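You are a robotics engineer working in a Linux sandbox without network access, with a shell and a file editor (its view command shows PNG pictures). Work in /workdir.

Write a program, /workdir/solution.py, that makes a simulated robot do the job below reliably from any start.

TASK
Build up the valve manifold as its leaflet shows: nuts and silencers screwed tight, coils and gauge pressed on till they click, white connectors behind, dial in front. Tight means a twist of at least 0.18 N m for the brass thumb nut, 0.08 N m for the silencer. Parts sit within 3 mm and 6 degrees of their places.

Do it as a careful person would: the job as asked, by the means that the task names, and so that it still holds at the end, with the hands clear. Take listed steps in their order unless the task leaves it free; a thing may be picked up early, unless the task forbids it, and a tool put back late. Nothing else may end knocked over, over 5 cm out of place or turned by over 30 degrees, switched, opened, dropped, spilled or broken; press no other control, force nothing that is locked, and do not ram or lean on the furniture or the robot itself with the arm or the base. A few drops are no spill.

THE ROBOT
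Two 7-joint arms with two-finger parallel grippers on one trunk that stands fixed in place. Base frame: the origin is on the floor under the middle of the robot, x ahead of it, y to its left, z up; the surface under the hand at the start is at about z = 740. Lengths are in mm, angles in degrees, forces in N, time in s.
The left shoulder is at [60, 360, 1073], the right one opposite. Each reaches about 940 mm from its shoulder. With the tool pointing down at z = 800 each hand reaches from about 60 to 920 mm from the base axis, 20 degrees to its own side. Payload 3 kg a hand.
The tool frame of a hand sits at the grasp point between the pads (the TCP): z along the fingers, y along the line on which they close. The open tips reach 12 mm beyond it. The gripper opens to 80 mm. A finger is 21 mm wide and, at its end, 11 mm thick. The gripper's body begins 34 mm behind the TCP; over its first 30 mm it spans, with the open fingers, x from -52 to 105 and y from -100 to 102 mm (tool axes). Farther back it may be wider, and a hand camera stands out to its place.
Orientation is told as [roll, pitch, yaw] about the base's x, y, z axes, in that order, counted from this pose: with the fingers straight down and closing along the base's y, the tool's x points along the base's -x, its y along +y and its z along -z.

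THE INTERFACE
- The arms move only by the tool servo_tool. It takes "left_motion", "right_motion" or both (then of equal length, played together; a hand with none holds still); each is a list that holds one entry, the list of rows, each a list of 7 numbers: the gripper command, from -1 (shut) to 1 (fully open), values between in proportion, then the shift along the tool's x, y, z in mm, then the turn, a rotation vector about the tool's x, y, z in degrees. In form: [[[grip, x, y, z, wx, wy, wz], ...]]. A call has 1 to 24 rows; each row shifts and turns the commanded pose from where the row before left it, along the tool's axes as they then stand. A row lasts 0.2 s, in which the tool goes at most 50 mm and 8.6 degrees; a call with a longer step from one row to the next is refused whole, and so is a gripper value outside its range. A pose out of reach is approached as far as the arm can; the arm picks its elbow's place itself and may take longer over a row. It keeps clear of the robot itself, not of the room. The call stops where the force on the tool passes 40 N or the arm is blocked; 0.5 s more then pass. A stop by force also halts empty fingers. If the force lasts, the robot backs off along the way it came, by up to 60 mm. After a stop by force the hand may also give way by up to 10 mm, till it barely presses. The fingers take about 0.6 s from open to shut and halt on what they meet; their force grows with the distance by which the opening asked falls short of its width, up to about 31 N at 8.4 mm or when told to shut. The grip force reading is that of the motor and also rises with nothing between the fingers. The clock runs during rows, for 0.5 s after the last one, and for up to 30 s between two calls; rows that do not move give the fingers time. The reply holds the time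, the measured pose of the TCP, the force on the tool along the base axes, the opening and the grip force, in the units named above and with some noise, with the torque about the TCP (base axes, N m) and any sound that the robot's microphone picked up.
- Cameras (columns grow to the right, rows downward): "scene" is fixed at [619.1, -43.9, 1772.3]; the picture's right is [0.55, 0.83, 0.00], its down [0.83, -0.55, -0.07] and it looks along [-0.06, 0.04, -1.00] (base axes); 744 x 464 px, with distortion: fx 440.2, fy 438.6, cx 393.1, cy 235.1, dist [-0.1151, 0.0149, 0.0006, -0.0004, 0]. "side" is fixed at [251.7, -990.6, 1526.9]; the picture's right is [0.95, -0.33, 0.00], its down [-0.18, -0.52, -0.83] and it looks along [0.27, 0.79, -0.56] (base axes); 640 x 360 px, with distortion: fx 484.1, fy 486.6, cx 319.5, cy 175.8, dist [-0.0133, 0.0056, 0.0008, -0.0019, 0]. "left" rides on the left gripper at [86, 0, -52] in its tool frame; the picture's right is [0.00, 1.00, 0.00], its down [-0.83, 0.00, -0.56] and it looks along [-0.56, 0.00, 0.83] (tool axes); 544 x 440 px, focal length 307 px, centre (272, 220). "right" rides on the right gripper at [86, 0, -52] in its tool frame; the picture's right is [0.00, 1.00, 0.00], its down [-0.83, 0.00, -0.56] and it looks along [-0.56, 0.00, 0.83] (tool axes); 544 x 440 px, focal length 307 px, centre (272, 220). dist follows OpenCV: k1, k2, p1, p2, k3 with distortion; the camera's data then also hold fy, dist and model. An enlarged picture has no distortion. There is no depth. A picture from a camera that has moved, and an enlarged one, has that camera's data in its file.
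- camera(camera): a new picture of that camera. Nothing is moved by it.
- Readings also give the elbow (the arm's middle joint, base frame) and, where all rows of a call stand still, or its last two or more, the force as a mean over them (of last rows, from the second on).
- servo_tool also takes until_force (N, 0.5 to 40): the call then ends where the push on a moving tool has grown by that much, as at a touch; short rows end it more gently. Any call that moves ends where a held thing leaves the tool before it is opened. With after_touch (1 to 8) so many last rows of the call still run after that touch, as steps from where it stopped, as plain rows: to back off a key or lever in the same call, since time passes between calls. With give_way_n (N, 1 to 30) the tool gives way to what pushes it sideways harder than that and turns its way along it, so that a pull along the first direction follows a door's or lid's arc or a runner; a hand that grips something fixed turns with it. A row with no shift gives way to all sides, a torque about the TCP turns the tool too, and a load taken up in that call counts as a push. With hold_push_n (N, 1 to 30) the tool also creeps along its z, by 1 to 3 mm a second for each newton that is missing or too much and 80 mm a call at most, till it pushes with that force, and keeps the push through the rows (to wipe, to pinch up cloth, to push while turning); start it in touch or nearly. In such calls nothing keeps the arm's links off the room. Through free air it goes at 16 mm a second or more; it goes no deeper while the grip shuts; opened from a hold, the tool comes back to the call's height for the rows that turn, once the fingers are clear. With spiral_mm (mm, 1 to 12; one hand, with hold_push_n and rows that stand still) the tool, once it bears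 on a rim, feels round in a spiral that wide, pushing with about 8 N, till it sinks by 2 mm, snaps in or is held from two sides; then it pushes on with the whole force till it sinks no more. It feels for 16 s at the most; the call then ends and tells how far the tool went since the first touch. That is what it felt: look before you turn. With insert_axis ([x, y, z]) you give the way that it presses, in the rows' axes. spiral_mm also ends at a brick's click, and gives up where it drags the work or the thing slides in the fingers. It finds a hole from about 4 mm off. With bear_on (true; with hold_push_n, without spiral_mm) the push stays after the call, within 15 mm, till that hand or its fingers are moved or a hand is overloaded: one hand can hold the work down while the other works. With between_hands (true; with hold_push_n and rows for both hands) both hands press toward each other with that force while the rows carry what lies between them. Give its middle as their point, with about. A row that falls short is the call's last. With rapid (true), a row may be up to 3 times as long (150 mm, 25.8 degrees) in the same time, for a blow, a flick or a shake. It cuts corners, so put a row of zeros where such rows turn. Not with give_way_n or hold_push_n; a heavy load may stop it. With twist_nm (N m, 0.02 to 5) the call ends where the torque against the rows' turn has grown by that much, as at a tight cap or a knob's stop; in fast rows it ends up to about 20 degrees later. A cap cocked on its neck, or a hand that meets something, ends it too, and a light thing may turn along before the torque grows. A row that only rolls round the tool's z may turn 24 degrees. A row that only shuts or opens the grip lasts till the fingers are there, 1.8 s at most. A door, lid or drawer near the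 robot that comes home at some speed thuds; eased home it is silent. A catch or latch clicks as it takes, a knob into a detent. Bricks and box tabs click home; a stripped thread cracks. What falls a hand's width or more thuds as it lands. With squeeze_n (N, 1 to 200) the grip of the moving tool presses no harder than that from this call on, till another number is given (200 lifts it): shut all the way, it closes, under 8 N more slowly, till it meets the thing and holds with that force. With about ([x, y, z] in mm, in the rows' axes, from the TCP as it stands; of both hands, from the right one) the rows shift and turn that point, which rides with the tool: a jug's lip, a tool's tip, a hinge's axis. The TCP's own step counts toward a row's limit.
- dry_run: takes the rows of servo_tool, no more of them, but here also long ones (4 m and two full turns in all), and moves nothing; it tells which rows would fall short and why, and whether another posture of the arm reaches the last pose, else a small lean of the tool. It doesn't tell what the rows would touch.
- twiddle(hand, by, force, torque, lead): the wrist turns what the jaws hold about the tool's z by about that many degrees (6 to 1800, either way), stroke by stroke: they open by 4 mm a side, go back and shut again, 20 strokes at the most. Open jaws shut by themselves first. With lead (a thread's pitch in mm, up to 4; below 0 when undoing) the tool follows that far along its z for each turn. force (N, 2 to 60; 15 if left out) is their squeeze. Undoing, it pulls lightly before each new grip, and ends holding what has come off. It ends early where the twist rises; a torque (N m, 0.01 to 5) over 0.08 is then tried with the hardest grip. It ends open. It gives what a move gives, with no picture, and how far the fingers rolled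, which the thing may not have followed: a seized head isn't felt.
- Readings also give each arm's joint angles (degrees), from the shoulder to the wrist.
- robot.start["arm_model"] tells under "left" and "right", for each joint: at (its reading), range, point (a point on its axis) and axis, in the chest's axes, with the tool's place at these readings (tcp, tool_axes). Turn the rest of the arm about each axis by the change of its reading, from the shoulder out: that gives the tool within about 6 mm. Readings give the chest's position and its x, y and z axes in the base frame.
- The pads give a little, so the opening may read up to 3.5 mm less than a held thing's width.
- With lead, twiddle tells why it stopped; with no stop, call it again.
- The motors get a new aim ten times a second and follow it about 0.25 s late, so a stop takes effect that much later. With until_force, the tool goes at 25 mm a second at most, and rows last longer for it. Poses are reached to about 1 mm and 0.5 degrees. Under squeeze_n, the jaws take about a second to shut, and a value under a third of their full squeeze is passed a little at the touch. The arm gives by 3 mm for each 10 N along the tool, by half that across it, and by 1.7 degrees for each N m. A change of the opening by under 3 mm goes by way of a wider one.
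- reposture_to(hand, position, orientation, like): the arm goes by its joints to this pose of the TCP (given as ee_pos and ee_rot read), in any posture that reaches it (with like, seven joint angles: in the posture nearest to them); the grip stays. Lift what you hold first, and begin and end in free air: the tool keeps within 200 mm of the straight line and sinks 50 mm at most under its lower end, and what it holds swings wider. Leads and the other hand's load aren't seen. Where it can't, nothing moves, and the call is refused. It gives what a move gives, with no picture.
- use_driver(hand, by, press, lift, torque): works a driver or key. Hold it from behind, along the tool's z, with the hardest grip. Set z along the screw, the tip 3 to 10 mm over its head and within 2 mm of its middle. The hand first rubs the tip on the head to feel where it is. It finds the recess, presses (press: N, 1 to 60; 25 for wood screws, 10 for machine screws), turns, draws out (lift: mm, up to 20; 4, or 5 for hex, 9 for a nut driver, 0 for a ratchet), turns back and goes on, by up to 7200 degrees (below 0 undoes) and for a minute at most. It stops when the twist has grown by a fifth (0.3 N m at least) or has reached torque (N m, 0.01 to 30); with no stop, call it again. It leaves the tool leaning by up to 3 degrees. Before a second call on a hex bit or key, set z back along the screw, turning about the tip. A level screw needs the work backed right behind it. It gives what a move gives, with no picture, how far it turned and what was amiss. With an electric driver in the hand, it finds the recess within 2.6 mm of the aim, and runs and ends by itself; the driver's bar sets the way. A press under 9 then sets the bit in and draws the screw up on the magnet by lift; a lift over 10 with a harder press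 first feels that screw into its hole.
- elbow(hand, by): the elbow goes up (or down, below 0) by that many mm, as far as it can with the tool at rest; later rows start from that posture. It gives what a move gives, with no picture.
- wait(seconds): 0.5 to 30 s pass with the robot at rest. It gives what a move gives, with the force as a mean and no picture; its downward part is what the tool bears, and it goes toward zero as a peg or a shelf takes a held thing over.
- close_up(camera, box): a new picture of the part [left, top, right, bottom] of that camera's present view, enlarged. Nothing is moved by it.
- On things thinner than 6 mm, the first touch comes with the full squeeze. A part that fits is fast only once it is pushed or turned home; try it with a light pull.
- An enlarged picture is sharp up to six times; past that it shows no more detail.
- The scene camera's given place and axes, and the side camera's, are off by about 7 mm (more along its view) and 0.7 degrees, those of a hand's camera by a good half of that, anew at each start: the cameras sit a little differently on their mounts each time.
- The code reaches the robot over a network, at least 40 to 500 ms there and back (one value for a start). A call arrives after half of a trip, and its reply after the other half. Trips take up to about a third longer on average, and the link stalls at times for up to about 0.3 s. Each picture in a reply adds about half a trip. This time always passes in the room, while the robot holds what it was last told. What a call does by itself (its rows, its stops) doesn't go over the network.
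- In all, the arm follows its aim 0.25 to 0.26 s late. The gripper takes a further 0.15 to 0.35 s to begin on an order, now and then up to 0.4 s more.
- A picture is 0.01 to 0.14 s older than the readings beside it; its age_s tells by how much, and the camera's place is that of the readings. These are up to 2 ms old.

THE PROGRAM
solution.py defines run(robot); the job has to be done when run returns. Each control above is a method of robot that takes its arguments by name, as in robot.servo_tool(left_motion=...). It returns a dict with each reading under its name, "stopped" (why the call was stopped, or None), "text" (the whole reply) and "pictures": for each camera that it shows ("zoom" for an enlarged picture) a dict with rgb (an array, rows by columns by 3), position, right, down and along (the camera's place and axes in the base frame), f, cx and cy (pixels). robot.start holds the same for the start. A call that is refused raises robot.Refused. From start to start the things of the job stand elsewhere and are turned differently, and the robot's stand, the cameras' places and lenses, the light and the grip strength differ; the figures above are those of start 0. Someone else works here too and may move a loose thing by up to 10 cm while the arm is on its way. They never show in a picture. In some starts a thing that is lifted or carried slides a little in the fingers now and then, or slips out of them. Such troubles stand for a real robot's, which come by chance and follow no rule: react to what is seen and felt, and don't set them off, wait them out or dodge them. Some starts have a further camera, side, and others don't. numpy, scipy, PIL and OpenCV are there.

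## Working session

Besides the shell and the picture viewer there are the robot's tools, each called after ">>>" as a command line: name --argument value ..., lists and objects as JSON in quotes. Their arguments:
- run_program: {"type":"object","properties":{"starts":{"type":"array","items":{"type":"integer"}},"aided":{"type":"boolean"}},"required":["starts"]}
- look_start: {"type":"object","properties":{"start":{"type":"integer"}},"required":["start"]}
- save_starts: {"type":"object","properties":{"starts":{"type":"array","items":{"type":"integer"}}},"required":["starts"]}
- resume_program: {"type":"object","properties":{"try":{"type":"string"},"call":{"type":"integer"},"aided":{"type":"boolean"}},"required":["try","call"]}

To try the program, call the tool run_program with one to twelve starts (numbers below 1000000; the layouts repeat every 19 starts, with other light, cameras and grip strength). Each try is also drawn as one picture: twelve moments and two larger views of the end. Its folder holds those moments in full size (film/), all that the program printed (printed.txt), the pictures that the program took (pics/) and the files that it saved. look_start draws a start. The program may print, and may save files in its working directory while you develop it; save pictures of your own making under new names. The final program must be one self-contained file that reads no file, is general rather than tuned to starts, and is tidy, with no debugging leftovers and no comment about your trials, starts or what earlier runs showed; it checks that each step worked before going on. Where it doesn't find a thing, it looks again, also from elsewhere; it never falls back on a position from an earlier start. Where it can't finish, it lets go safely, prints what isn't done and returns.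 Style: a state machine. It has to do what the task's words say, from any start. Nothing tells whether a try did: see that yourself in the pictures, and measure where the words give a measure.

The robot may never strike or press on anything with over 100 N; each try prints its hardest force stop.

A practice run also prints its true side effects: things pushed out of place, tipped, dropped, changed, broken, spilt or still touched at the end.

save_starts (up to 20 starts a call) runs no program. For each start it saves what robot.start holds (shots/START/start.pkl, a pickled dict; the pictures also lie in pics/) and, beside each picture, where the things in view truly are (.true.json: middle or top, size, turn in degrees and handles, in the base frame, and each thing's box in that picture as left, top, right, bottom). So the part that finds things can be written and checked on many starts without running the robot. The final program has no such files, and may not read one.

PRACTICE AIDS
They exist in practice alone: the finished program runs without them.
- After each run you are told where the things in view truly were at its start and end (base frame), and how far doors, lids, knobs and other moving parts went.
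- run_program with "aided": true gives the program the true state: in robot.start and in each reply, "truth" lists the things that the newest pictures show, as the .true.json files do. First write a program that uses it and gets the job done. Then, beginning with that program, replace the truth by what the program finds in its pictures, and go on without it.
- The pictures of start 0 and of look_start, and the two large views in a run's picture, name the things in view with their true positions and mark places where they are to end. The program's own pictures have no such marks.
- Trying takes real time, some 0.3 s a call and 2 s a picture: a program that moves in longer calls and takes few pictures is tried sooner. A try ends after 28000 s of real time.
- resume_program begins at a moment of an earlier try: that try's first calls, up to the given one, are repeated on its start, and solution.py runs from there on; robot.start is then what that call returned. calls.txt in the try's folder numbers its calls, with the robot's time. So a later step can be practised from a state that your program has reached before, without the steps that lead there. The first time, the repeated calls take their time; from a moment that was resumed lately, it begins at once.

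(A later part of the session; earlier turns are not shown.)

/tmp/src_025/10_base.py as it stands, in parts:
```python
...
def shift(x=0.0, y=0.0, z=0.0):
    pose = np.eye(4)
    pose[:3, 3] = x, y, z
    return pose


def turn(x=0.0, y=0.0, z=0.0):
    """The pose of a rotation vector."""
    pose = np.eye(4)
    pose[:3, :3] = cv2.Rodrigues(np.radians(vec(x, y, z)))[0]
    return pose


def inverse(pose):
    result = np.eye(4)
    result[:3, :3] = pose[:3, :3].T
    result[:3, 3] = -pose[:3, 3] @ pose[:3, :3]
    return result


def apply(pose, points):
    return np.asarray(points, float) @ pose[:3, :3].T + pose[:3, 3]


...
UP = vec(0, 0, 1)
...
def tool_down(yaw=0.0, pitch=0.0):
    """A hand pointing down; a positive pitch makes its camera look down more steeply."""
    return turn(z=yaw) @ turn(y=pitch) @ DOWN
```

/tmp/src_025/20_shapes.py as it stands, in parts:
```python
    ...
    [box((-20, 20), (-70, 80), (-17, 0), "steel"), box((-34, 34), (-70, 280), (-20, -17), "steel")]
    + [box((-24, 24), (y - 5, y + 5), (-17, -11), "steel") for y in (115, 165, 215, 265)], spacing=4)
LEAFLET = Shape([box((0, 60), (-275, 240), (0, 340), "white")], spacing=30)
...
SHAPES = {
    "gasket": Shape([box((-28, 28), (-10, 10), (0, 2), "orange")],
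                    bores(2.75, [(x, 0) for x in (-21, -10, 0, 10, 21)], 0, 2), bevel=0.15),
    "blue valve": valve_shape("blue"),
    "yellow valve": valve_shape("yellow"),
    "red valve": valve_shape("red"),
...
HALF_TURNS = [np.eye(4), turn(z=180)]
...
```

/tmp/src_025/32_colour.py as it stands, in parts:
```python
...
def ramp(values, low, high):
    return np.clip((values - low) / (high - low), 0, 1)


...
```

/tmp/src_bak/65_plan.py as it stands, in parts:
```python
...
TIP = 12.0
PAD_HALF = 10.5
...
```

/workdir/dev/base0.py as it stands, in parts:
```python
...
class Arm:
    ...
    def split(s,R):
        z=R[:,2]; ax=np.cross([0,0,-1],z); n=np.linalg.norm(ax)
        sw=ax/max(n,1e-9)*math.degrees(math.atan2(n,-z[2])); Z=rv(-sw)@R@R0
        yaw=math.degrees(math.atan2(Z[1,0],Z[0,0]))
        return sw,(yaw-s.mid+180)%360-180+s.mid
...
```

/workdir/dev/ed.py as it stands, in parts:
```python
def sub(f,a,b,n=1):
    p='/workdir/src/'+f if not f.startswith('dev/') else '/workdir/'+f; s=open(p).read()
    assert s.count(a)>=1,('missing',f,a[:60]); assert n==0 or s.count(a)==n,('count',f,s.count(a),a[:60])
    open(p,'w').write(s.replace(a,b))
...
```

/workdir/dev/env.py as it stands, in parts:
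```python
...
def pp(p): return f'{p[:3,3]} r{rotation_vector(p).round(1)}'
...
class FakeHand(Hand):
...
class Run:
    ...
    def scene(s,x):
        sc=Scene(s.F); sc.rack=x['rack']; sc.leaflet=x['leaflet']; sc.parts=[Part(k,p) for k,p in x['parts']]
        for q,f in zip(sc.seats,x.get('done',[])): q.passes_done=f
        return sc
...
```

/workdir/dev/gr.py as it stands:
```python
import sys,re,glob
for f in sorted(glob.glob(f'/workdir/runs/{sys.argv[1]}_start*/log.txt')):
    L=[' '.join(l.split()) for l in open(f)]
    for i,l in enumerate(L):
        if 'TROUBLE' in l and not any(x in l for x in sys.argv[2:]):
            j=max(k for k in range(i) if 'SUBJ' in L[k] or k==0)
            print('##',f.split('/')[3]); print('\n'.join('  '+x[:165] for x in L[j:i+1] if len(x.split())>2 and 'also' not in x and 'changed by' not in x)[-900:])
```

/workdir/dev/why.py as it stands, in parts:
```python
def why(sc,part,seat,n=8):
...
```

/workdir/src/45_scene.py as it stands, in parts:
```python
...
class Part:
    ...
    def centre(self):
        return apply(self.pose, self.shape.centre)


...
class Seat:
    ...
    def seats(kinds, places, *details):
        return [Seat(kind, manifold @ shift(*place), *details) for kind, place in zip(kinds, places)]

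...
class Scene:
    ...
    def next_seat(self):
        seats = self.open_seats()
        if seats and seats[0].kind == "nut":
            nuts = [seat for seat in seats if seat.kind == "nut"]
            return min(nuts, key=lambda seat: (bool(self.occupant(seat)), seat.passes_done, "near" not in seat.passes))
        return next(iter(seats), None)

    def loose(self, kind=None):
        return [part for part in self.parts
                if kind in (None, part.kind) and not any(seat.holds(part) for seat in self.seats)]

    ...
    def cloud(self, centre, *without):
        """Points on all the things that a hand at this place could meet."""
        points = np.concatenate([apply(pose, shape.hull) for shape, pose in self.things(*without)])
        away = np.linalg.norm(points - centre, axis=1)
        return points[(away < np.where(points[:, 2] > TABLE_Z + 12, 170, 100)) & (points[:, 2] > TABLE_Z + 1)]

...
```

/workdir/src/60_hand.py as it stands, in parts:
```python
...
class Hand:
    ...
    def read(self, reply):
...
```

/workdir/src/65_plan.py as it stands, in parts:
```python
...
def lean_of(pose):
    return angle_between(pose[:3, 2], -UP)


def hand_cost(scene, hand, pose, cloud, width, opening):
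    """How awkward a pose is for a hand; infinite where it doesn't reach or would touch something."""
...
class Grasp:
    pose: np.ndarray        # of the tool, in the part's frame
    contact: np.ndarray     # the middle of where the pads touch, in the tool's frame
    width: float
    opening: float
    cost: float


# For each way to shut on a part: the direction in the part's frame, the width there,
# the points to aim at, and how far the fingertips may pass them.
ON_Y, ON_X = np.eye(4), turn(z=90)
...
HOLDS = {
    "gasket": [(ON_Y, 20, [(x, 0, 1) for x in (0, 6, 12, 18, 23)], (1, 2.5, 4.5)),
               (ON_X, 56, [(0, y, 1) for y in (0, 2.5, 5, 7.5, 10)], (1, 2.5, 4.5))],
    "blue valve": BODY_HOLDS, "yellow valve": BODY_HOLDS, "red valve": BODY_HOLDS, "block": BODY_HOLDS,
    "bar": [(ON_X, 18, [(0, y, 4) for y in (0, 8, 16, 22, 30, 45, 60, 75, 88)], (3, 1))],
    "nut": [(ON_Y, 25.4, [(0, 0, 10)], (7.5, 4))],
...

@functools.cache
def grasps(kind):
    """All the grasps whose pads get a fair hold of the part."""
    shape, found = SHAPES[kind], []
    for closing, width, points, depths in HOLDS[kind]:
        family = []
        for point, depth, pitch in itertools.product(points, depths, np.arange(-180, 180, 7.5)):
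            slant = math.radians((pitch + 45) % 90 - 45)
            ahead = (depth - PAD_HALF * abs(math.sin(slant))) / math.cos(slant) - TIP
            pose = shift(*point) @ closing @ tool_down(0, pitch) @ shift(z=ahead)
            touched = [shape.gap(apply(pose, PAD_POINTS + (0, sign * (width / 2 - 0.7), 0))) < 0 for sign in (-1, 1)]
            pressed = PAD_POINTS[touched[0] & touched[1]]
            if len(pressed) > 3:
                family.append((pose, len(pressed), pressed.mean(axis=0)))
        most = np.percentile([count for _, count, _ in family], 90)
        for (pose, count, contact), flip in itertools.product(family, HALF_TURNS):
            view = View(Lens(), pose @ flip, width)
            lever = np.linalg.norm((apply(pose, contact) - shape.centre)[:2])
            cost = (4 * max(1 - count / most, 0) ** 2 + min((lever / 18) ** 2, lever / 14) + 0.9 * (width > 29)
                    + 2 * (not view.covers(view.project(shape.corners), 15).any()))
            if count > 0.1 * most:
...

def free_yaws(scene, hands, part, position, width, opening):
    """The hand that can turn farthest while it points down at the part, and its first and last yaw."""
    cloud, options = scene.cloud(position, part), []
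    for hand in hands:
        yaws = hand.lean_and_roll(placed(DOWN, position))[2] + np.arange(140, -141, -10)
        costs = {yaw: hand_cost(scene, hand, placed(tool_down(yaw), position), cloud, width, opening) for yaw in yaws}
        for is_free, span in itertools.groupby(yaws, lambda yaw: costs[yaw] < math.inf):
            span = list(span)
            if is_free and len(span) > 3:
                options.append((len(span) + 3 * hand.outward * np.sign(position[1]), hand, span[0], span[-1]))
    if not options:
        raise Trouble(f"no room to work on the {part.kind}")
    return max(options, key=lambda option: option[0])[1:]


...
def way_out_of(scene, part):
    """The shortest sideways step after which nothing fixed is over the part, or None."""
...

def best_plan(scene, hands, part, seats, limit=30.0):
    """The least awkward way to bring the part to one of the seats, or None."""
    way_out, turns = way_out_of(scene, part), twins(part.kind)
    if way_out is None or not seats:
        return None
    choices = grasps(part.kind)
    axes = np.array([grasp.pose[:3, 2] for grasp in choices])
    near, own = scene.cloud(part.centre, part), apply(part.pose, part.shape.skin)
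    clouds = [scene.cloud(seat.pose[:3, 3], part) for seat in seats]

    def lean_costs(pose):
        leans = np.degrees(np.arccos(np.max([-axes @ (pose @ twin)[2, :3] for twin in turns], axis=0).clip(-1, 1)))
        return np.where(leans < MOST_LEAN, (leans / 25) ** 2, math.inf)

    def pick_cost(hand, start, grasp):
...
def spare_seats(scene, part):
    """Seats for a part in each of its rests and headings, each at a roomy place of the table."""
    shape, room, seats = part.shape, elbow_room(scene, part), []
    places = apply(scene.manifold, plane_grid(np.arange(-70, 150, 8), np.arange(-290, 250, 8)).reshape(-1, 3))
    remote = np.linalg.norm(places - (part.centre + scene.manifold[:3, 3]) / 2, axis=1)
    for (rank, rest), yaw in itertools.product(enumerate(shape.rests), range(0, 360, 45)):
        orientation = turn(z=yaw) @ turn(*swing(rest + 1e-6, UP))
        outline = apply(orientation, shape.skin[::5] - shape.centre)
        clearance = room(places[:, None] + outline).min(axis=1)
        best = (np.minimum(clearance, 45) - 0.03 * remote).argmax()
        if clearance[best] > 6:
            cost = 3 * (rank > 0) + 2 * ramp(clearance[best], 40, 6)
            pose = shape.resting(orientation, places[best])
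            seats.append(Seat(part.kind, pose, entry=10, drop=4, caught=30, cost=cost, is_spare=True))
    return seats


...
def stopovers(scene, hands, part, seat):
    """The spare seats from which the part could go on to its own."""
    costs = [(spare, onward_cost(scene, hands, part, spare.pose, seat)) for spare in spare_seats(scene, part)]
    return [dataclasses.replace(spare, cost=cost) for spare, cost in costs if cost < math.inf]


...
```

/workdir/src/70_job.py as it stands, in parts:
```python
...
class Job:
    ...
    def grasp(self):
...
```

View /tmp/a.png

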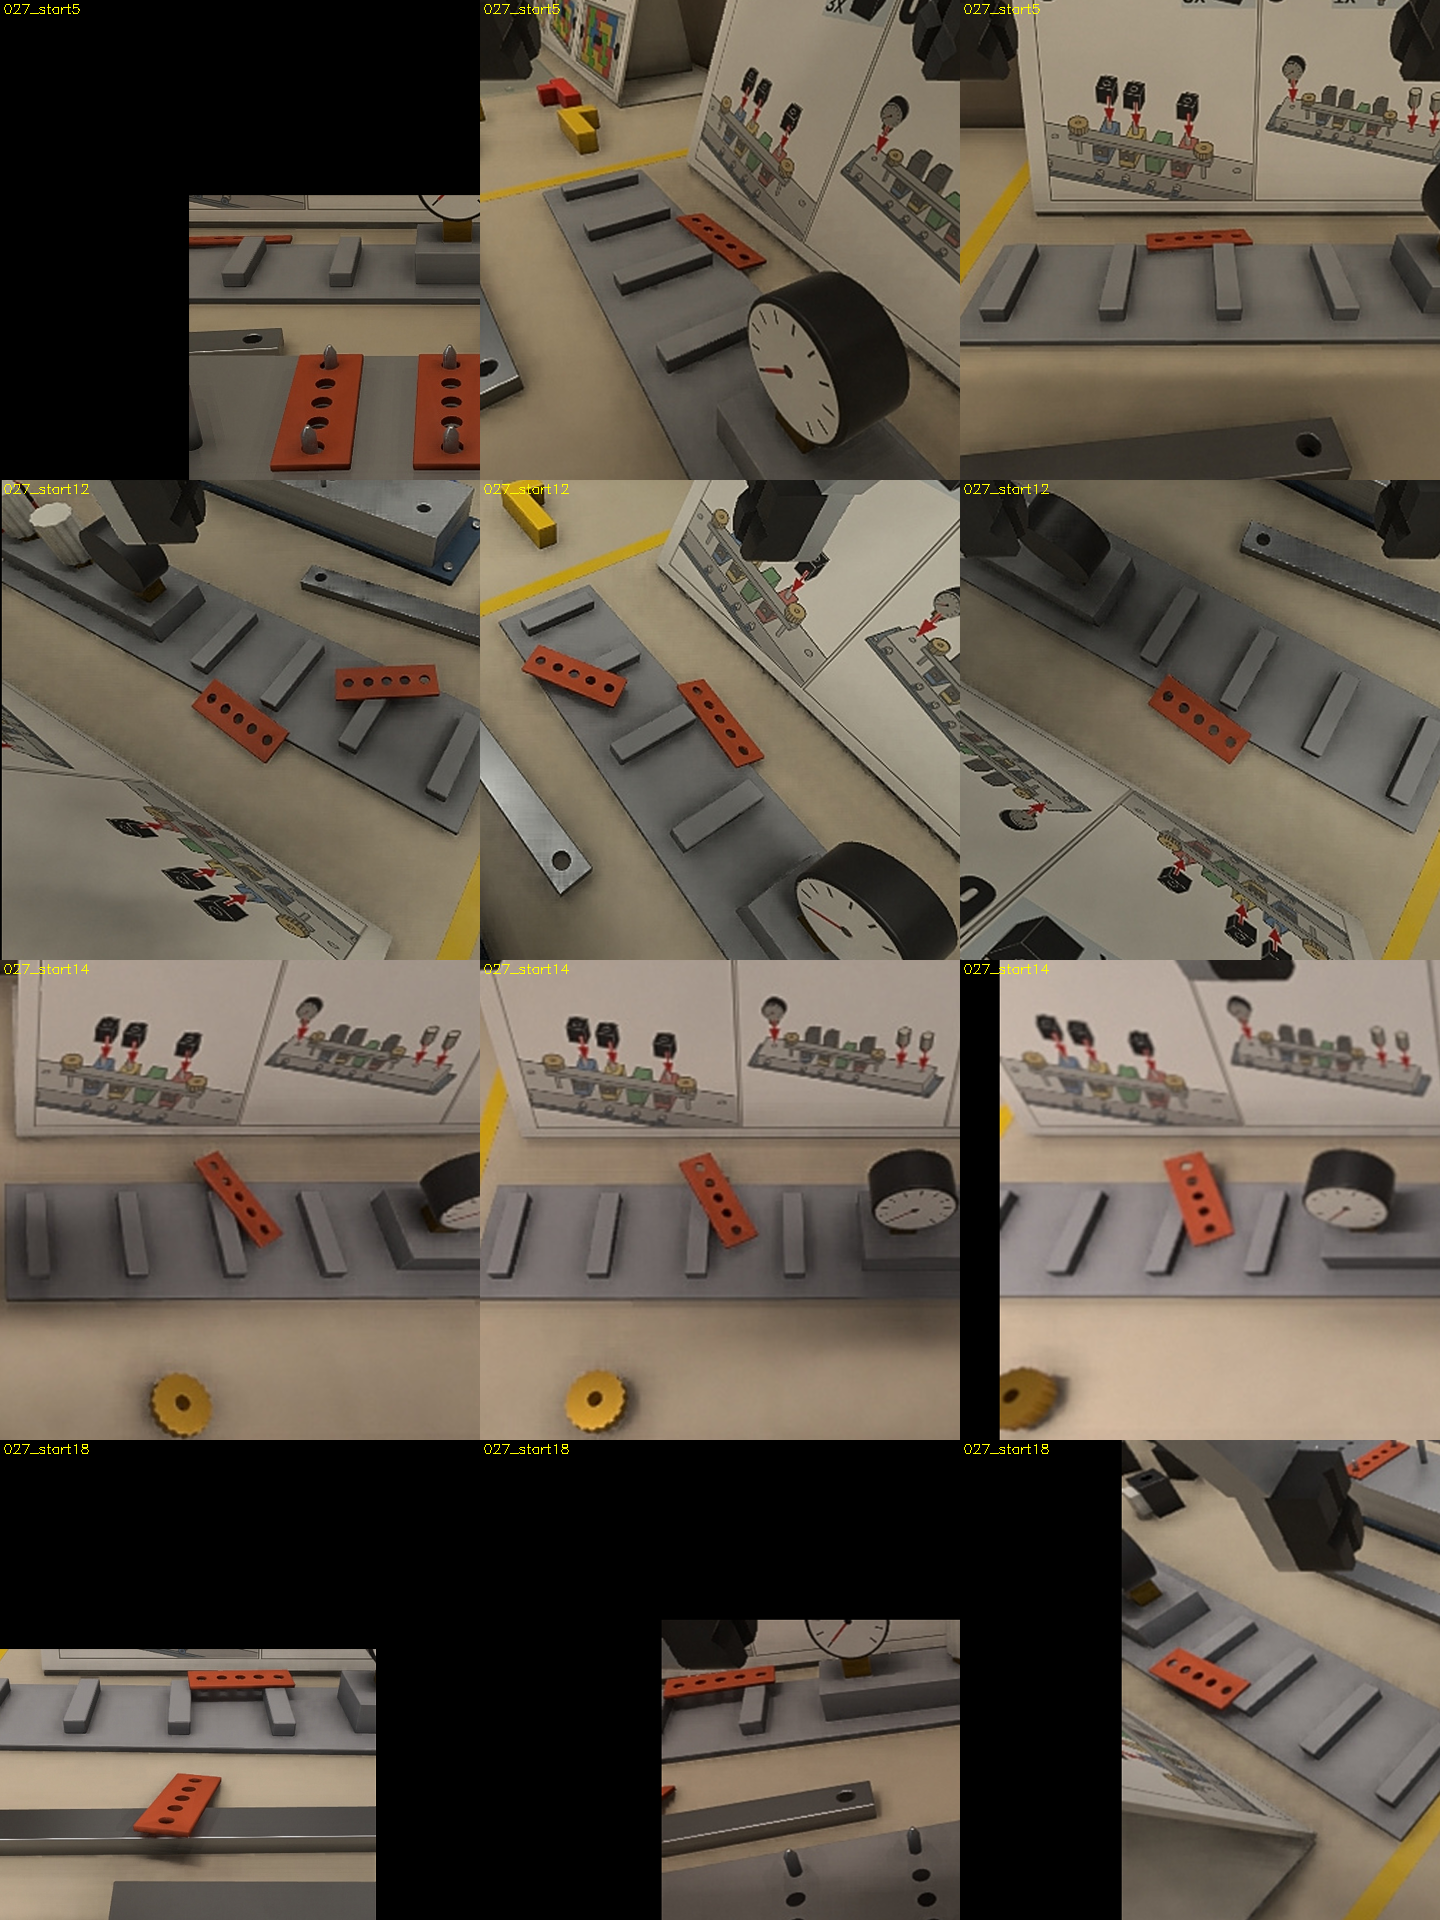

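```bash
cd /workdir; grep -h "found gauge" -m1 runs/02[5-7]_start*/log.txt /dev/null -H | tr -s ' ' | cut -c1-140; grep -H " 14 gauge" runs/02[5-7]_start*/log.txt | tr -s ' ' | cut -c1-190; cat dev/why.py dev/t_plan.py
```

```text
runs/025_start0/log.txt: 84.3 found gauge [780.6 15.6 779.1] tilt 0 yaw -1
runs/025_start10/log.txt: 714.3 found gauge [799.5 150.4 774.6] tilt 1 yaw 92
runs/025_start12/log.txt: 81.6 found gauge [760.6 -85.3 780.3] tilt 1 yaw 2
runs/025_start13/log.txt: 105.0 found gauge [790.1 -32.5 779.1] tilt 0 yaw 0
runs/025_start15/log.txt: 112.2 found gauge [829.1 -82.1 779.2] tilt 0 yaw 1
runs/025_start17/log.txt: 100.5 found gauge [787.9 -57.3 779.2] tilt 0 yaw 1
runs/025_start18/log.txt: 85.6 found gauge [788. 27.4 780.3] tilt 1 yaw -2
runs/025_start3/log.txt: 89.5 found gauge [780.8 15.3 780.4] tilt 1 yaw -1
runs/025_start4/log.txt: 112.6 found gauge [781.8 6.8 781.2] tilt 1 yaw -2
runs/025_start8/log.txt: 88.2 found gauge [782.4 21.5 779.2] tilt 0 yaw 3
runs/025_start9/log.txt: 92.5 found gauge [793.2 -54.7 779. ] tilt 0 yaw 0
runs/026_start0/log.txt: 96.3 found gauge [780.6 15.2 780.1] tilt 2 yaw 0
runs/026_start3/log.txt: 103.8 found gauge [781. 15.4 780.3] tilt 2 yaw -1
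runs/026_start4/log.txt: 125.3 found gauge [783. 7.1 779.1] tilt 0 yaw -2
runs/027_start1/log.txt: 103.9 found gauge [778.7 14.5 779. ] tilt 0 yaw 1
runs/027_start12/log.txt: 92.1 found gauge [761.1 -84.9 780.4] tilt 1 yaw 1
runs/027_start14/log.txt: 104.4 found gauge [830.6 -34.6 779.1] tilt 0 yaw 1
runs/027_start18/log.txt: 98.8 found gauge [788. 27.5 780.7] tilt 1 yaw -2
runs/027_start5/log.txt: 93.0 found gauge [780.7 -85.4 779.2] tilt 0 yaw -2
runs/027_start7/log.txt: 99.6 found gauge [778.9 -85.1 780.8] tilt 1 yaw 1
runs/026_start0/log.txt: 345.1 14 gauge left cost 1.1 w 40 50 G [-6. 0. 38.3] r[ 0. 180. 0.] lean 1 0 out cpu 3.8
runs/026_start0/log.txt: 365.1 14 gauge left cost 1.1 w 40 50 G [-1.22 0. 39.57] r[ 0. 172.5 0. ] lean 7 8 out cpu 2.4
runs/026_start3/log.txt: 382.6 14 gauge left cost 1.1 w 40 50 G [-1.22 0. 39.57] r[ 0. 172.5 0. ] lean 8 8 out cpu 3.7
runs/026_start3/log.txt: 401.0 14 gauge left cost 1.1 w 40 50 G [-1.22 0. 39.57] r[ 0. 172.5 0. ] lean 7 8 out cpu 2.5
runs/026_start4/log.txt: 431.2 14 gauge left cost 1.2 w 40 50 G [-3.69 0. 35.57] r[ 0. 172.5 0. ] lean 8 8 out cpu 4.1
runs/026_start4/log.txt: 455.8 14 gauge left cost 1.1 w 40 50 G [-3.69 0. 35.57] r[ 0. 172.5 0. ] lean 7 8 out cpu 2.3
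runs/027_start1/log.txt:1719.3 14 gauge left cost 1.4 w 40 50 G [ 3. 0.83 34.21] r[ -0. 179. -18.8] lean 12 12 out cpu 5.3
runs/027_start1/log.txt:1741.7 14 gauge left cost 1.4 w 40 50 G [ 3. 0.83 34.21] r[ -0. 179. -18.8] lean 12 12 out cpu 3.0
runs/027_start18/log.txt:2276.3 14 gauge left cost 0.3 w 20 30 G [-0. -0. 38.3] r[-127.3 -127.3 -0. ] lean 0 0 out cpu 3.9
runs/027_start18/log.txt:2318.0 14 gauge left cost 0.3 w 20 30 G [-0. -0. 38.3] r[-127.3 -127.3 -0. ] lean 1 0 out cpu 2.2
runs/027_start7/log.txt:2195.1 14 gauge right cost 1.0 w 40 50 G [ 3. 0. 34.3] r[ 0. 180. 0.] lean 2 0 out cpu 3.5
runs/027_start7/log.txt:2209.1 14 gauge right cost 1.0 w 40 50 G [ 3. 0. 34.3] r[ 0. 180. 0.] lean 0 0 out cpu 1.3
def why(sc,part,seat,n=8):
    near=sc.cloud(part.centre,part); far=sc.cloud(seat.pose[:3,3],part); res=[]
    for g in grasps(part.kind):
      for tw in twins(part.kind):
        p=part.pose@tw@g.pose
        if lean_of(p)>56: continue
        for h in H:
            if not h.reaches(p): continue
            body=apply(p,BODY_POINTS); fg=apply(p,finger_points(g.opening)); l=apply(inverse(p),near)
            lr=leaflet_room(sc,h,p,body)
            if lr<-5: continue
            pl=min(hand_cost(sc,h,shift(z=seat.drop)@seat.pose@t@g.pose,far,g.width,g.width+RELEASE) for t in twins(part.kind))
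            m=dict(table=fg[:,2].min()-TABLE_Z+.6,finger=finger_gap(l,g.width,g.opening)-.6,body=body_gap(h,l)-1,lf=sc.leaflet_gap(fg)-1,lb=lr-5,bt=min(body[:,2].min()-TABLE_Z,apply(p,h.balls)[:,2].min()-BALL_RADIUS-TABLE_Z)-2)
            res.append((min(m.values())-3*(pl>99),{k:round(float(v),1) for k,v in m.items() if v<3},'place',round(pl,1),'g',round(g.cost,1),h.side,g.width,g.opening,pp(g.pose),round(lean_of(p))))
    res.sort(key=lambda r:-r[0])
    for r in res[:n]: print(*r[1:])
exec(open('/workdir/dev/env.py').read()); exec(open('/workdir/dev/top.py').read())
H=[FakeHand('right'),FakeHand('left')]
def load(name):
    if name.isdigit():
        d=pickle.load(open(f'/workdir/runs/008_start{name}/data.pkl','rb')); sc=Scene(d['frame'])
        sc.leaflet,sc.rack,P=pickle.load(open(f'/tmp/scene{name}.pkl','rb')); sc.parts=[Part(*p) for p in P]; return sc
    R=Run(name); s=[s for s in R.snaps if s['tag']=='stock']; sc=R.scene(s[min(1,len(s)-1)] if name>'025' else s[0])
    if name in('025_start10','025_start12'): sc.rack=sc.rack@shift(y=50 if name[-1]=='0' else -50)
    if name=='025_start18': sc=R.scene(s[0])
    return sc
def say(x): out.append(x); print('   ',x,flush=True)
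for st in sys.argv[1:]:
    sc=load(st); F=sc.manifold; out=[]; T=time.time()
    for i in range(40):
        seat=sc.next_seat()
        if not seat: break
        t0=time.time()
        if sc.occupant(seat):
            if seat.torque: w,h,_=TURNING_HOLDS[seat.kind]; x=free_yaws(sc,H,sc.occupant(seat),apply(seat.pose,(0,0,h)),w,w+6); out.append(f'[{round(x[1]-x[2])}]') if x[1]-x[2]<270 else 0
            seat.passes_done+=1; continue
        if not sc.loose(seat.kind): out.append('MISSING '+seat.kind); sc.parts.append(Part(seat.kind,seat.pose.copy())); continue
        p=next_plan(sc,H,seat)
        if not p: say('NO PLAN '+seat.kind); sc.loose(seat.kind)[0].pose=seat.pose.copy(); continue
        t1=time.time(); h=p.hand; B=h.raised(p.pick@shift(z=-BACK)); A=viewpoint(sc,h,apply(p.part.pose,p.part.shape.skin[::7]),sc.things(p.part),[B],200)
        h.aim=h.park; route(sc,h,A); h.aim=A; route(sc,h,B)
        if isinstance(p,Slide):
            w=p.way; say(f'SLIDE {p.part.kind} {w[:2].round()} lean {lean_of(p.pick):.0f} ({t1-t0:.0f}s)'); fl=p.part.shape.resting(righted(p.part.shape,p.part.pose),p.part.centre+w)
            p.part.pose=fl if sc.gaps(apply(fl,p.part.shape.skin),p.part).min()>0 else shift(*w)@p.part.pose; continue
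        h.load=apply(inverse(p.grasp.pose),p.part.shape.corners); h.aim=h.raised(p.pick); route(sc,h,h.raised(p.target@p.grasp.pose)); h.load=NO_LOAD
        if p.cost>5 or p.seat is not seat: say(f"{'' if p.seat is seat else 'ASIDE '}{p.part.kind} {p.cost:.1f} w{p.grasp.width:.0f}/{p.grasp.opening:.0f} lean {lean_of(p.pick):.0f},{lean_of(p.target@p.grasp.pose):.0f} ({t1-t0:.0f}s)")
        p.part.pose=p.target
    print(st,f'{time.time()-T:.0f}s:',' | '.join(out),flush=True)
```

```bash
cd /workdir; cp -r src /tmp/src_027; cat > /tmp/e1.py <<'E'
exec(open('/workdir/dev/ed.py').read())
sub('20_shapes.py','(y - 5, y + 5), (-17, -11), "steel")','(y - 5, y + 5), (-17, -8), "steel")')
sub('65_plan.py','''    opening: float
    cost: float


# For each''','''    opening: float
    cost: float
    slack: float = 0.0      # how much wider the part may be held, when it stays askew


# For each''')
sub('65_plan.py','''def free_yaws(''','''@functools.cache
def rough_grasps(kind):
    """Grasps that are askew to a flat part, so that it may turn as the fingers shut."""
    shape, found = SHAPES[kind], []
    for closing, width, points, _ in HOLDS[kind]:
        sides = apply(inverse(shift(*shape.centre) @ closing), shape.hull)[:, 1]
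        for point, depth, yaw, roll, pitch in itertools.product(points[::2], (2, 5, 9), range(-30, 31, 15),
                                                                range(-16, 17, 8), range(-180, 180, 15)):
            pose = shift(*point) @ closing @ turn(z=yaw) @ turn(x=roll) @ tool_down(0, pitch) @ shift(z=depth - TIP)
            x, y, z = apply(inverse(pose), shape.hull).T
            is_padded, passed = (abs(x) < PAD_HALF - 1) & (z < TIP - 1), y[(abs(x) < PAD_HALF + 2) & (z < TIP + 2)]
            count = min((is_padded & (sign * sides > width / 2 - 0.1)).sum() for sign in (-1, 1))
            if count > 8 and (yaw or roll):
                span, cost = np.ptp(passed), 3 * ramp(count, 25, 8) + (yaw / 25) ** 2 + (roll / 15) ** 2
                pose = pose @ shift(y=passed.min() + span / 2)
                found += [Grasp(pose @ flip, TIP * UP, width, span + 5, cost, span - width) for flip in HALF_TURNS]
    return found


def free_yaws(''')
sub('65_plan.py','''def best_plan(scene, hands, part, seats, limit=30.0):''','''def best_plan(scene, hands, part, seats, limit=30.0, is_rough=False):''')
sub('65_plan.py','''    choices = grasps(part.kind)
''','''    choices = rough_grasps(part.kind) if is_rough else grasps(part.kind)
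''')
sub('65_plan.py','entry=10, drop=4, caught=30','entry=10, drop=7, caught=30')
E
python /tmp/e1.py; cat > /tmp/c4.py <<'E'
exec(open('/workdir/dev/env.py').read()); exec(open('/workdir/dev/why.py').read())
H=[FakeHand('right'),FakeHand('left')]
def d(p): return p and (round(p.cost,1),p.grasp.width,round(p.grasp.opening),p.hand.side,'lean',round(lean_of(p.pick)),round(lean_of(p.target@p.grasp.pose)),pp(p.grasp.pose))
t0=time.time(); print(len(rough_grasps('gasket')),len(grasps('gasket')),time.time()-t0)
for name,t in [x.split('@') for x in sys.argv[1:]]:
    R=Run(name); s=[s for s in R.snaps if s['tag']=='reviewed' and s['t']<=float(t)][-1]; sc=R.scene(s); seat=sc.next_seat()
    g=max(sc.loose('gasket'),key=lambda p:p.centre[0]); print(name,pp(inverse(sc.manifold)@g.pose))
    G=sc.loose('gauge')[0]; t0=time.time(); st=stopovers(sc,H,G,sc.seats[14]); p=best_plan(sc,H,G,st); print('  gauge',d(p),p and (p.seat.cost,pp(inverse(sc.manifold)@p.seat.pose)),round(time.time()-t0))
    for without in (None,'gauge'):
        sc.parts=[p for p in sc.parts if p.kind!=without]
        for rough in (False,True):
            t0=time.time(); p=best_plan(sc,H,g,spare_seats(sc,g),20,rough); print('  without',without,rough,d(p),round(time.time()-t0),flush=True)
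E
export OMP_NUM_THREADS=1; python /tmp/c4.py 027_start5@900 027_start12@714 > /tmp/o1 2>&1 & python /tmp/c4.py 027_start14@530 027_start18@445 > /tmp/o2 2>&1; wait; cat /tmp/o1 /tmp/o2
```

```text
14788 4916 5.737176418304443
027_start5 [207.5  129.81 -28.27] r[11.1  9.7 98.1]
  gauge None None 41
  without None False None 4
  without None True None 13
  without gauge False (np.float64(10.3), 56, 60, 'left', 'lean', 17, 30, '[-0.   -0.09 14.14] r[-110.4  110.4   29.6]') 4
  without gauge True None 12
027_start12 [188.83 108.25 -28.21] r[10.1 11.5 83.1]
  gauge (np.float64(9.7), 20, 30, 'left', 'lean', 30, 39, '[ 0.   10.19 47.94] r[110.4 110.4 -29.6]') (np.float64(4.121399428071369), '[-66.64 242.61 -23.11] r[65.4 27.1 39.3]') 36
  without None False None 5
  without None True None 14
  without gauge False (np.float64(4.6), 56, 66, 'left', 'lean', 16, 30, '[-0.    2.41 14.14] r[-110.4  110.4   29.6]') 2
  without gauge True None 13
14788 4916 6.001498699188232
027_start14 [189.35 108.12 -21.19] r[16.4 -4.8 31.4]
  gauge (np.float64(17.9), 40, 50, 'left', 'lean', 45, 45, '[-1.91  0.   38.21] r[  0. 135.   0.]') (np.float64(9.268644513198527), '[-26.9  229.99 -21.98] r[-127.3    0.   127.3]') 41
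  without None False None 4
  without None True None 13
  without gauge False None 4
  without gauge True None 11
027_start18 [202.03  98.76 -20.09] r[-0.1  0.1 92.7]
  gauge (np.float64(20.6), 40, 50, 'left', 'lean', 45, 45, '[-7.91  0.   38.21] r[  0. 135.   0.]') (np.float64(10.933777114902732), '[-67.5  208.49 -22.57] r[-35.2  84.9  35.2]') 49
  without None False None 5
  without None True None 16
  without gauge False (np.float64(2.2), 56, 66, 'left', 'lean', 0, 0, '[-0.   7.5 12. ] r[-127.3 -127.3   -0. ]') 1
  without gauge True (np.float64(9.3), 56, 64, 'left', 'lean', 30, 30, '[1.21 4.5  9.66] r[-93.9 122.4  25.2]') 13
```

```bash
cd /workdir; cat > /tmp/c5.py <<'E'
exec(open('/workdir/dev/env.py').read()); exec(open('/workdir/dev/why.py').read().replace('in grasps(','in rough_grasps(').replace("-3*(pl>99)","").replace("pl=min(","pl=0 and min(").replace("if lr<-5: continue","if lr<-8: continue"))
H=[FakeHand('left')]
for name,t in [x.split('@') for x in sys.argv[1:]]:
    R=Run(name); s=[s for s in R.snaps if s['tag']=='reviewed' and s['t']<=float(t)][-1]; sc=R.scene(s); seat=sc.next_seat()
    g=max(sc.loose('gasket'),key=lambda p:p.centre[0]); print(name,pp(inverse(sc.manifold)@g.pose)); print(apply(inverse(sc.rack)@g.pose,g.shape.corners[:4]))
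    for without in (None,'gauge'):
        sc.parts=[p for p in sc.parts if p.kind!=without]; print('without',without); why(sc,g,seat,6)
E
export OMP_NUM_THREADS=1; python /tmp/c5.py 027_start14@530 > /tmp/o1 2>&1 & python /tmp/c5.py 027_start12@714 > /tmp/o2 2>&1; wait; cat /tmp/o1 /tmp/o2
```

```text
027_start14 [189.35 108.12 -21.19] r[16.4 -4.8 31.4]
[[ -0.13 133.   -16.12]
 [ 47.51 161.17  -7.63]
 [ 37.   177.47  -2.75]
 [-10.64 149.3  -11.24]]
without None
{'table': 2.8, 'finger': 0.5, 'lb': 0.7, 'bt': -2.5} place 0 g 2.9 left 56 62.68827788375364 [-1.49 11.92  8.09] r[ 83.6 115.8 -43.9] 34
{'table': 1.5, 'finger': -1.5, 'lb': -2.6, 'bt': -3.7} place 0 g 2.4 left 56 63.96977906348969 [-0.88  7.08  8.  ] r[ 83.6 115.8 -43.9] 34
{'table': 1.5, 'finger': -1.5, 'lb': -2.6, 'bt': -3.7} place 0 g 2.4 left 56 63.96977906348969 [ 0.88 -7.08  8.  ] r[-114.6   82.8   40.4] 34
{'table': 1.4, 'finger': 0.2, 'lb': 2.3, 'bt': -3.8} place 0 g 3.3 left 56 62.46213061674139 [-2.35 14.5   6.15] r[ 83.6 115.8 -43.9] 34
{'table': -2.1, 'finger': -3.6, 'lb': -4.7} place 0 g 1.9 left 56 64.26822717423823 [ 1.29 -4.83  9.66] r[-125.6   96.4   33.7] 22
{'table': -2.1, 'finger': -3.6, 'lb': -4.7} place 0 g 1.9 left 56 64.26822717423823 [-1.29  4.83  9.66] r[ 93.9 122.4 -25.2] 22
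without gauge
{'finger': 2.4} place 0 g 2.6 left 20 33.65414652420645 [19.21  0.43  7.74] r[ 33.8 148.5 -31.2] 31
{'finger': 2.4} place 0 g 5.4 left 20 33.65414652420645 [18.27  1.8  10.24] r[ 33.8 148.5 -31.2] 31
{'finger': 1.9, 'body': 1.3} place 0 g 4.2 left 20 34.226813066467585 [16.12  2.22  8.79] r[142.1 -29.3  52.7] 46
{'finger': 0.9} place 0 g 3.8 left 20 29.160802929645392 [18.47  2.42  9.68] r[155.4 -14.5  38.6] 35
{'finger': 0.9, 'lb': 0.9} place 0 g 1.5 left 20 29.160802929645392 [19.73  1.34  7.18] r[155.4 -14.5  38.6] 35
{'finger': -0.5, 'bt': 2.9} place 0 g 2.6 left 20 38.8081454045566 [9.51 2.69 7.  ] r[ 33.8 148.5 -31.2] 31
027_start12 [188.83 108.25 -28.21] r[10.1 11.5 83.1]
[[ 43.35 125.39 -17.8 ]
 [ 49.7  181.   -19.7 ]
 [ 30.43 183.36 -14.88]
 [ 24.09 127.76 -12.98]]
without None
{'table': -4.1, 'finger': -5.2, 'body': -0.4, 'bt': 2.3} place 0 g 3.5 left 56 62.763660306091055 [ 2.22 13.37  6.05] r[  73.6 -104.4   52. ] 47
{'table': -5.3, 'finger': -6.1, 'body': -2.6, 'bt': 1.1} place 0 g 1.7 left 56 63.969779063489696 [1.57 8.55 5.95] r[  73.6 -104.4   52. ] 47
{'table': -5.3, 'finger': -6.1, 'body': -2.6, 'bt': 1.1} place 0 g 1.7 left 56 63.969779063489696 [-1.57 -8.55  5.95] r[-104.8  -73.9  -53.2] 47
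{'table': -6.1, 'finger': -5.9, 'body': -1.8, 'bt': 0.3} place 0 g 2.2 left 56 63.66824937414003 [ 2.18 10.69  4.62] r[  73.6 -104.4   52. ] 47
{'table': -5.2, 'finger': -6.2, 'body': -5.8, 'lb': 1.8, 'bt': -1.9} place 0 g 4.0 left 56 63.2064759181941 [-1.6  -4.07  5.61] r[-116.3  -61.1  -61.1] 49
{'table': -4.8, 'finger': -4.5, 'lb': -6.5} place 0 g 3.7 left 56 63.2064759181941 [1.88 4.63 5.9 ] r[  66.6 -123.5   37.5] 34
without gauge
{'table': -1.8, 'finger': -2.3} place 0 g 0.4 left 56 64.26822717423823 [ 0.04 -0.16  9.66] r[-125.6   96.4   33.7] 16
{'table': -0.6, 'finger': -3.5} place 0 g 1.9 left 56 64.26822717423823 [ 1.29 -4.83  9.66] r[-125.6   96.4   33.7] 16
{'table': -0.6, 'finger': -3.5} place 0 g 1.9 left 56 64.26822717423823 [-1.29  4.83  9.66] r[ 93.9 122.4 -25.2] 16
{'table': -3.5, 'finger': -3.5} place 0 g 0.4 left 56 64.26822717423823 [-0.91  3.38  7.06] r[ 93.9 122.4 -25.2] 16
{'table': -3.5, 'finger': -3.5} place 0 g 0.4 left 56 64.26822717423823 [ 0.91 -3.38  7.06] r[-125.6   96.4   33.7] 16
{'table': -4.1, 'finger': -3.8, 'body': 1.2} place 0 g 0.5 left 56 64.26822717423823 [ 0.58 -2.17  8.07] r[ -85.4 -111.3  -35.4] 31
```

```bash
cd /workdir; cat > /tmp/c6.py <<'E'
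exec(open('/workdir/dev/env.py').read())
H=[FakeHand('left')]; h=H[0]
R=Run('027_start14'); s=[s for s in R.snaps if s['tag']=='reviewed' and s['t']<=530][-1]; sc=R.scene(s); seat=sc.next_seat()
g=max(sc.loose('gasket'),key=lambda p:p.centre[0]); sc.parts=[p for p in sc.parts if p.kind!='gauge']
print(way_out_of(sc,g)); near=sc.cloud(g.centre,g); S=spare_seats(sc,g)
for gr in rough_grasps('gasket'):
    for tw in HALF_TURNS:
        p=g.pose@tw@gr.pose
        if lean_of(p)>56: continue
        c=hand_cost(sc,h,p,near,gr.width,gr.opening)
        if c<99:
            print(round(c,1),round(gr.cost,1),pp(gr.pose),round(lean_of(p)),round(lean_of(gr.pose)),round(hand_cost(sc,h,shift(z=15)@p,near,gr.width,gr.width),1),[round(min(hand_cost(sc,h,shift(z=q.drop)@q.pose@t@gr.pose,sc.cloud(q.pose[:3,3],g),gr.width,gr.width+4) for t in HALF_TURNS),1) for q in S])
E
OMP_NUM_THREADS=1 python /tmp/c6.py | sed 's/np.float64//g'
```

```text
[0. 0. 0.]
5.6 4.2 [16.12  2.22  8.79] r[142.1 -29.3  52.7] 46 47 4.2 [inf, inf, inf, inf, inf, inf, inf, inf]
1.5 5.4 [18.27  1.8  10.24] r[ 33.8 148.5 -31.2] 31 34 1.5 [inf, inf, inf, inf, inf, inf, inf, inf]
4.8 3.8 [18.47  2.42  9.68] r[155.4 -14.5  38.6] 35 34 2.7 [inf, inf, inf, inf, inf, inf, inf, inf]
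1.8 2.6 [19.21  0.43  7.74] r[ 33.8 148.5 -31.2] 31 34 1.5 [inf, inf, inf, inf, inf, inf, inf, inf]
5.3 1.5 [19.73  1.34  7.18] r[155.4 -14.5  38.6] 35 34 2.8 [inf, inf, inf, inf, inf, inf, inf, inf]
```

```bash
cd /workdir; grep -h " torque " runs/02[67]_start*/log.txt | awk '{print $3}' | sort -n | tr '\n' ' '; echo; python dev/gr.py 027 "met something" | head -150
```

```text
-0.178 -0.143 -0.09 -0.08 -0.073 -0.06 -0.053 -0.048 -0.048 -0.023 -0.022 -0.022 -0.02 -0.02 -0.02 -0.02 -0.018 -0.015 -0.015 -0.013 -0.012 -0.01 -0.01 -0.01 -0.008 -0.008 -0.002 -0.002 -0.0 0.0 0.0 left left left left left right right right right right right right right right right right right right right right right right right 0.002 0.002 0.002 0.002 0.002 0.003 0.005 0.005 0.005 0.005 0.005 0.008 0.008 0.01 0.01 0.01 0.01 0.012 0.012 0.015 0.018 0.02 0.025 0.028 0.035 0.035 0.042 0.042 0.045 0.045 0.048 0.05 0.053 0.053 0.053 0.06 0.062 0.065 0.065 0.065 0.068 0.068 0.068 0.07 0.07 0.075 0.075 0.075 0.078 0.078 0.08 0.08 0.082 0.083 0.085 0.088 0.09 0.09 0.092 0.095 0.095 0.098 0.098 0.1 0.102 0.102 0.102 0.103 0.103 0.105 0.105 0.108 0.108 0.11 0.112 0.113 0.115 0.115 0.118 0.125 0.128 0.128 0.13 0.132 0.132 0.132 0.135 0.135 0.137 0.138 0.14 0.14 0.15 0.155 0.155 0.16 0.162 0.165 0.165 0.167 0.19 0.192 0.198 0.2 0.202 0.205 0.208 0.21 0.213 0.217 0.217 0.218 0.222 0.222 0.222 0.225 0.227 0.23 0.235 0.235 0.248 0.252 0.255 0.255 0.268 0.268 0.27 0.27 0.293 0.295 0.295 0.303 0.31 0.315 0.318 0.325 0.332 0.338 0.34 0.35 0.35 0.355 0.362 0.373 0.38 
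## 027_start1
  320.6 SUBJ gasket [ 77.04 158.3 -32.32] r[ -0. 0. -45.1] d [1.2 0.41 0.07] 179.9 a 0.7 v [34, 35]
  320.6 2 gasket left cost 1.2 w 56 66 G [-0. 2.5 12. ] r[-127.3 127.3 0. ] lean 0 0 out cpu 1.5
  333.3 feel 3 True miss [ 0.69 -0.11 0.76] F [-0.4 1. 1. ] w 66.1
  339.2 grip 0 {'squeeze_n': 5} -> 0.0 18.7 [-0.6 -0.3 0.4]
  340.5 grip 0 {'squeeze_n': 200} -> 0.0 18.4 [0.2 0.4 0.3]
  340.5 TROUBLE grasp the fingers missed the gasket
## 027_start12
  182.0 SUBJ gasket [129.47 166.7 -14.96] r[ -0.4 -7.6 114.1] d [1.29 5.4 1.94] 7.5 a 0.39 v [22, 23]
  182.0 0 gasket left cost 1.0 w 20 30 G [-1.42 0. 11.77] r[179.6 0. 11.8] lean 12 8 out cpu 2.1
  192.5 feel 3 False miss [-0.27 1.15 0.53] F [0.9 0.1 0.4] w 30.5
  196.3 grip 0 {'squeeze_n': 5} -> 0.0 0.0 [0.8 0. 0.5]
  197.4 grip 0 {'squeeze_n': 200} -> 0.0 0.0 [-1. -0.2 -0.1]
  197.4 TROUBLE grasp the fingers missed the gasket
## 027_start12
  569.6 SUBJ gasket GONE [174.1 108.06 -19.57] r[ 8.2 25.7 -37.5] d [0. 0. 0.] 0.0 a 0.09 v [47, 48]
  569.6 TROUBLE approach the gasket is not where it was expected
## 027_start18
  1003.5 SUBJ red valve [ 175.24 -144.75 -32.63] r[ 0. 0. -9.9] d [0.11 0.14 0.02] 0.1 a 0.45 v [89, 90]
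  1003.5 7 red valve right cost 0.4 w 20 30 G [-0. 0. 24.] r[ 0. 180. 0.] lean 0 0 out cpu 1.5
  1015.1 feel 3 True miss [ 0.91 -0.27 6.06] F [1. 0.7 0.9] w 30.2
  1015.1 TROUBLE grasp the fingers did not get round the red valve
## 027_start18
  1148.1 SUBJ bar GONE [ 85.83 120.88 -32.58] r[ -0. 0. -180.] d [0. 0. 0.] 0.0 a 0.15 v [99, 100]
  1148.1 TROUBLE approach the bar is not where it was expected
## 027_start18
  1204.9 SUBJ bar [ 72.99 120.65 -32.07] r[ 4.2 0.2 -171.4] d [0.07 0.22 0.44] 179.9 a 0.54 v [104, 105]
  1204.9 8 bar left cost 5.5 w 18 28 G [ 0. 61.62 16.27] r[123.4 123.4 -8.1] lean 8 7 out cpu 4.9
  1220.0 feel 3 True miss [0.47 0.16 5.79] F [0.7 0.1 0.4] w 27.8
  1220.0 TROUBLE grasp the fingers did not get round the bar
## 027_start18
  2438.1 SUBJ silencer [ 11.85 -123.26 3.54] r[ 0.9 -0.6 78.6] d [-0.13 0.51 0.54] 176.4 a 0.35 v [173, 174]
  2438.1 joints [[75, 33, -53, 116, 36, 48, 1], [-34, -25, 28, 153, 15, 50, -17]]
  2454.6 feel 4 True miss [0.05 0.34 6.93] F [-0.4 0. 0.8] w 27.8
  2454.6 TROUBLE start_screwing the fingers did not get round the silencer
## 027_start18
  2438.1 SUBJ silencer [ 11.85 -123.26 3.54] r[ 0.9 -0.6 78.6] d [-0.13 0.51 0.54] 176.4 a 0.35 v [173, 174]
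  2438.1 joints [[75, 33, -53, 116, 36, 48, 1], [-34, -25, 28, 153, 15, 50, -17]]
  2454.6 feel 4 True miss [0.05 0.34 6.93] F [-0.4 0. 0.8] w 27.8
  2454.6 TROUBLE start_screwing the fingers did not get round the silencer
  2470.0 stock 17 rack [153.82 -36.57 -12.82] r[ 0.2 -0.1 11.2] leaflet [232. 0. -32.] r[-0. 18. -0.] cpu 1 v [175, 176, 177]
  2470.0 joints [[69, 25, -46, 124, 28, 41, -26], [-34, -25, 28, 153, 15, 50, -17]]
  2485.0 feel 4 True miss [0.05 0.54 7.23] F [ 0. -0.2 1. ] w 27.8
  2485.0 TROUBLE start_screwing the fingers did not get round the silencer
## 027_start18
, -25, 28, 153, 15, 50, -17]]
  2454.6 feel 4 True miss [0.05 0.34 6.93] F [-0.4 0. 0.8] w 27.8
  2454.6 TROUBLE start_screwing the fingers did not get round the silencer
  2470.0 stock 17 rack [153.82 -36.57 -12.82] r[ 0.2 -0.1 11.2] leaflet [232. 0. -32.] r[-0. 18. -0.] cpu 1 v [175, 176, 177]
  2470.0 joints [[69, 25, -46, 124, 28, 41, -26], [-34, -25, 28, 153, 15, 50, -17]]
  2485.0 feel 4 True miss [0.05 0.54 7.23] F [ 0. -0.2 1. ] w 27.8
  2485.0 TROUBLE start_screwing the fingers did not get round the silencer
  2520.2 stock 17 rack [153.7 -36.89 -12.85] r[ 0.2 -0.1 11.2] leaflet [232. 0. -32.] r[-0. 18. -0.] cpu 23 v [178, 179, 180, 181, 182, 183, 184, 185]
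  2520.2 joints [[42, -31, -48, 151, -29, 55, 16], [-32, 16, 40, 112, -6, 64, 35]]
  2563.4 feel 4 True miss [-0.25 -0.46 7.23] F [-0.2 0.5 0.4] w 28.0
  2563.4 TROUBLE start_screwing the fingers did not get round the silencer
## 027_start7
  182.7 SUBJ gasket [ 69.46 229.94 -31.67] r[ 0.3 0.7 172.8] d [0.06 0.32 0.72] 0.5 a 0.74 v [22, 23]
  182.7 0 gasket left cost 1.1 w 20 30 G [-0. 0. 12.] r[ 0. 180. 0.] lean 1 0 out cpu 1.6
  193.6 feel 3 True miss [0.36 0.21 0.29] F [ 0. -0.3 -0.6] w 29.7
  196.9 grip 0 {'squeeze_n': 5} -> 0.2 0.1 [ 0.9 0. -0.2]
  198.2 grip 0 {'squeeze_n': 200} -> 0.2 0.0 [0.2 0.3 0.3]
  198.2 TROUBLE grasp the fingers missed the gasket
## 027_start7
  566.8 SUBJ gasket GONE [101.17 61.2 -28.6 ] r[ 2.7 -5.5 -53.7] d [0. 0. 0.] 0.0 a 0.06 v [47, 48]
  566.8 TROUBLE approach the gasket is not where it was expected
## 027_start7
  756.2 SUBJ yellow valve [ 155.23 -206.46 -32.31] r[ 0. -0. 2.4] d [ 0.29 0.52 -0.78] 0.4 a 0.49 v [62, 63]
  756.2 5 yellow valve right cost 1.7 w 20 30 G [-4. 0. 27.5] r[ 0. 180. 0.] lean 0 0 out cpu 3.6
  769.0 feel 3 False miss [ 0.28 -0.22 -0.27] F [ 0.1 0.5 -0.1] w 30.4
  771.5 grip 0 {'squeeze_n': 5} -> 19.7 6.8 [-0.7 -0.1 0.1]
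  772.8 grip 0 {'squeeze_n': 200} -> 19.6 22.6 [0.1 0.3 0.6]
  779.8 stop right stopped in row 8 (right hand): the held thing left the tool; the comma [-0.4 0.4 0.7]
  779.8 TROUBLE carry the right hand did not get to [ 761. -305. 872.]
## 027_start7
  1064.0 SUBJ bar GONE [ 56.27 63.88 -31.38] r[ 0.2 -2.4 1.6] d [0. 0. 0.] 0.0 a 0.47 v [82, 83]
  1064.0 TROUBLE approach the bar is not where it was expected
## 027_start7
  1100.6 SUBJ bar GONE [-109.11 -254.71 -32.37] r[ -0. -0. -179.8] d [0. 0. 0.] 0.0 a 0.08 v [87, 88]
  1100.6 TROUBLE approach the bar is not where it was expected
## 027_start7
  2322.4 SUBJ silencer [ 11.92 -123.38 2.35] r[ 0.6 0.4 -134.6] d [-0.15 0.52 -0.65] 89.6 a 0.36 v [156, 157]
  2322.4 joints [[60, 23, -46, 126, 25, 41, -33], [-7, -22, 1, 153, 1, 49, -6]]
  2338.8 feel 4 True miss [0. 0.13 7.33] F [-0.4 0.2 -0.9] w 27.4
  2338.8 TROUBLE start_screwing the fingers did not get round the silencer
## 027_start7
33], [-7, -22, 1, 153, 1, 49, -6]]
  2338.8 feel 4 True miss [0. 0.13 7.33] F [-0.4 0.2 -0.9] w 27.4
  2338.8 TROUBLE start_screwing the fingers did not get round the silencer
  2355.3 stock 17 rack [169.38 151.88 -12.36] r[ 0.1 0. -179.7] leaflet [230. 0. -32.] r[ 0. 18. -0.] cpu 1 v [158, 159, 160]
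  2355.3 joints [[59, 19, -45, 130, 23, 38, -33], [-7, -22, 1, 153, 1, 49, -6]]
  2368.7 feel 4 True miss [-0.6 -0.07 0.43] F [ 0.1 0. -0.2] w 28.1
  2368.7 TROUBLE start_screwing the fingers met something on their way down
  2409.9 stock 17 rack [169.62 -47.04 -12.36] r[ 0.1 -0.1 0.2] leaflet [230. 0. -32.] r[ 0. 18. -0.] cpu 21 v [161, 162, 163, 164, 165, 166, 167, 168]
  2409.9 joints [[37, -29, -44, 152, -25, 53, 14], [0, 15, 26, 111, -2, 64, 30]]
  2453.7 feel 4 True miss [-0.7 0.53 7.43] F [ 0.8 -0.5 0.2] w 28.1
  2453.7 TROUBLE start_screwing the fingers did not get round the silencer
```

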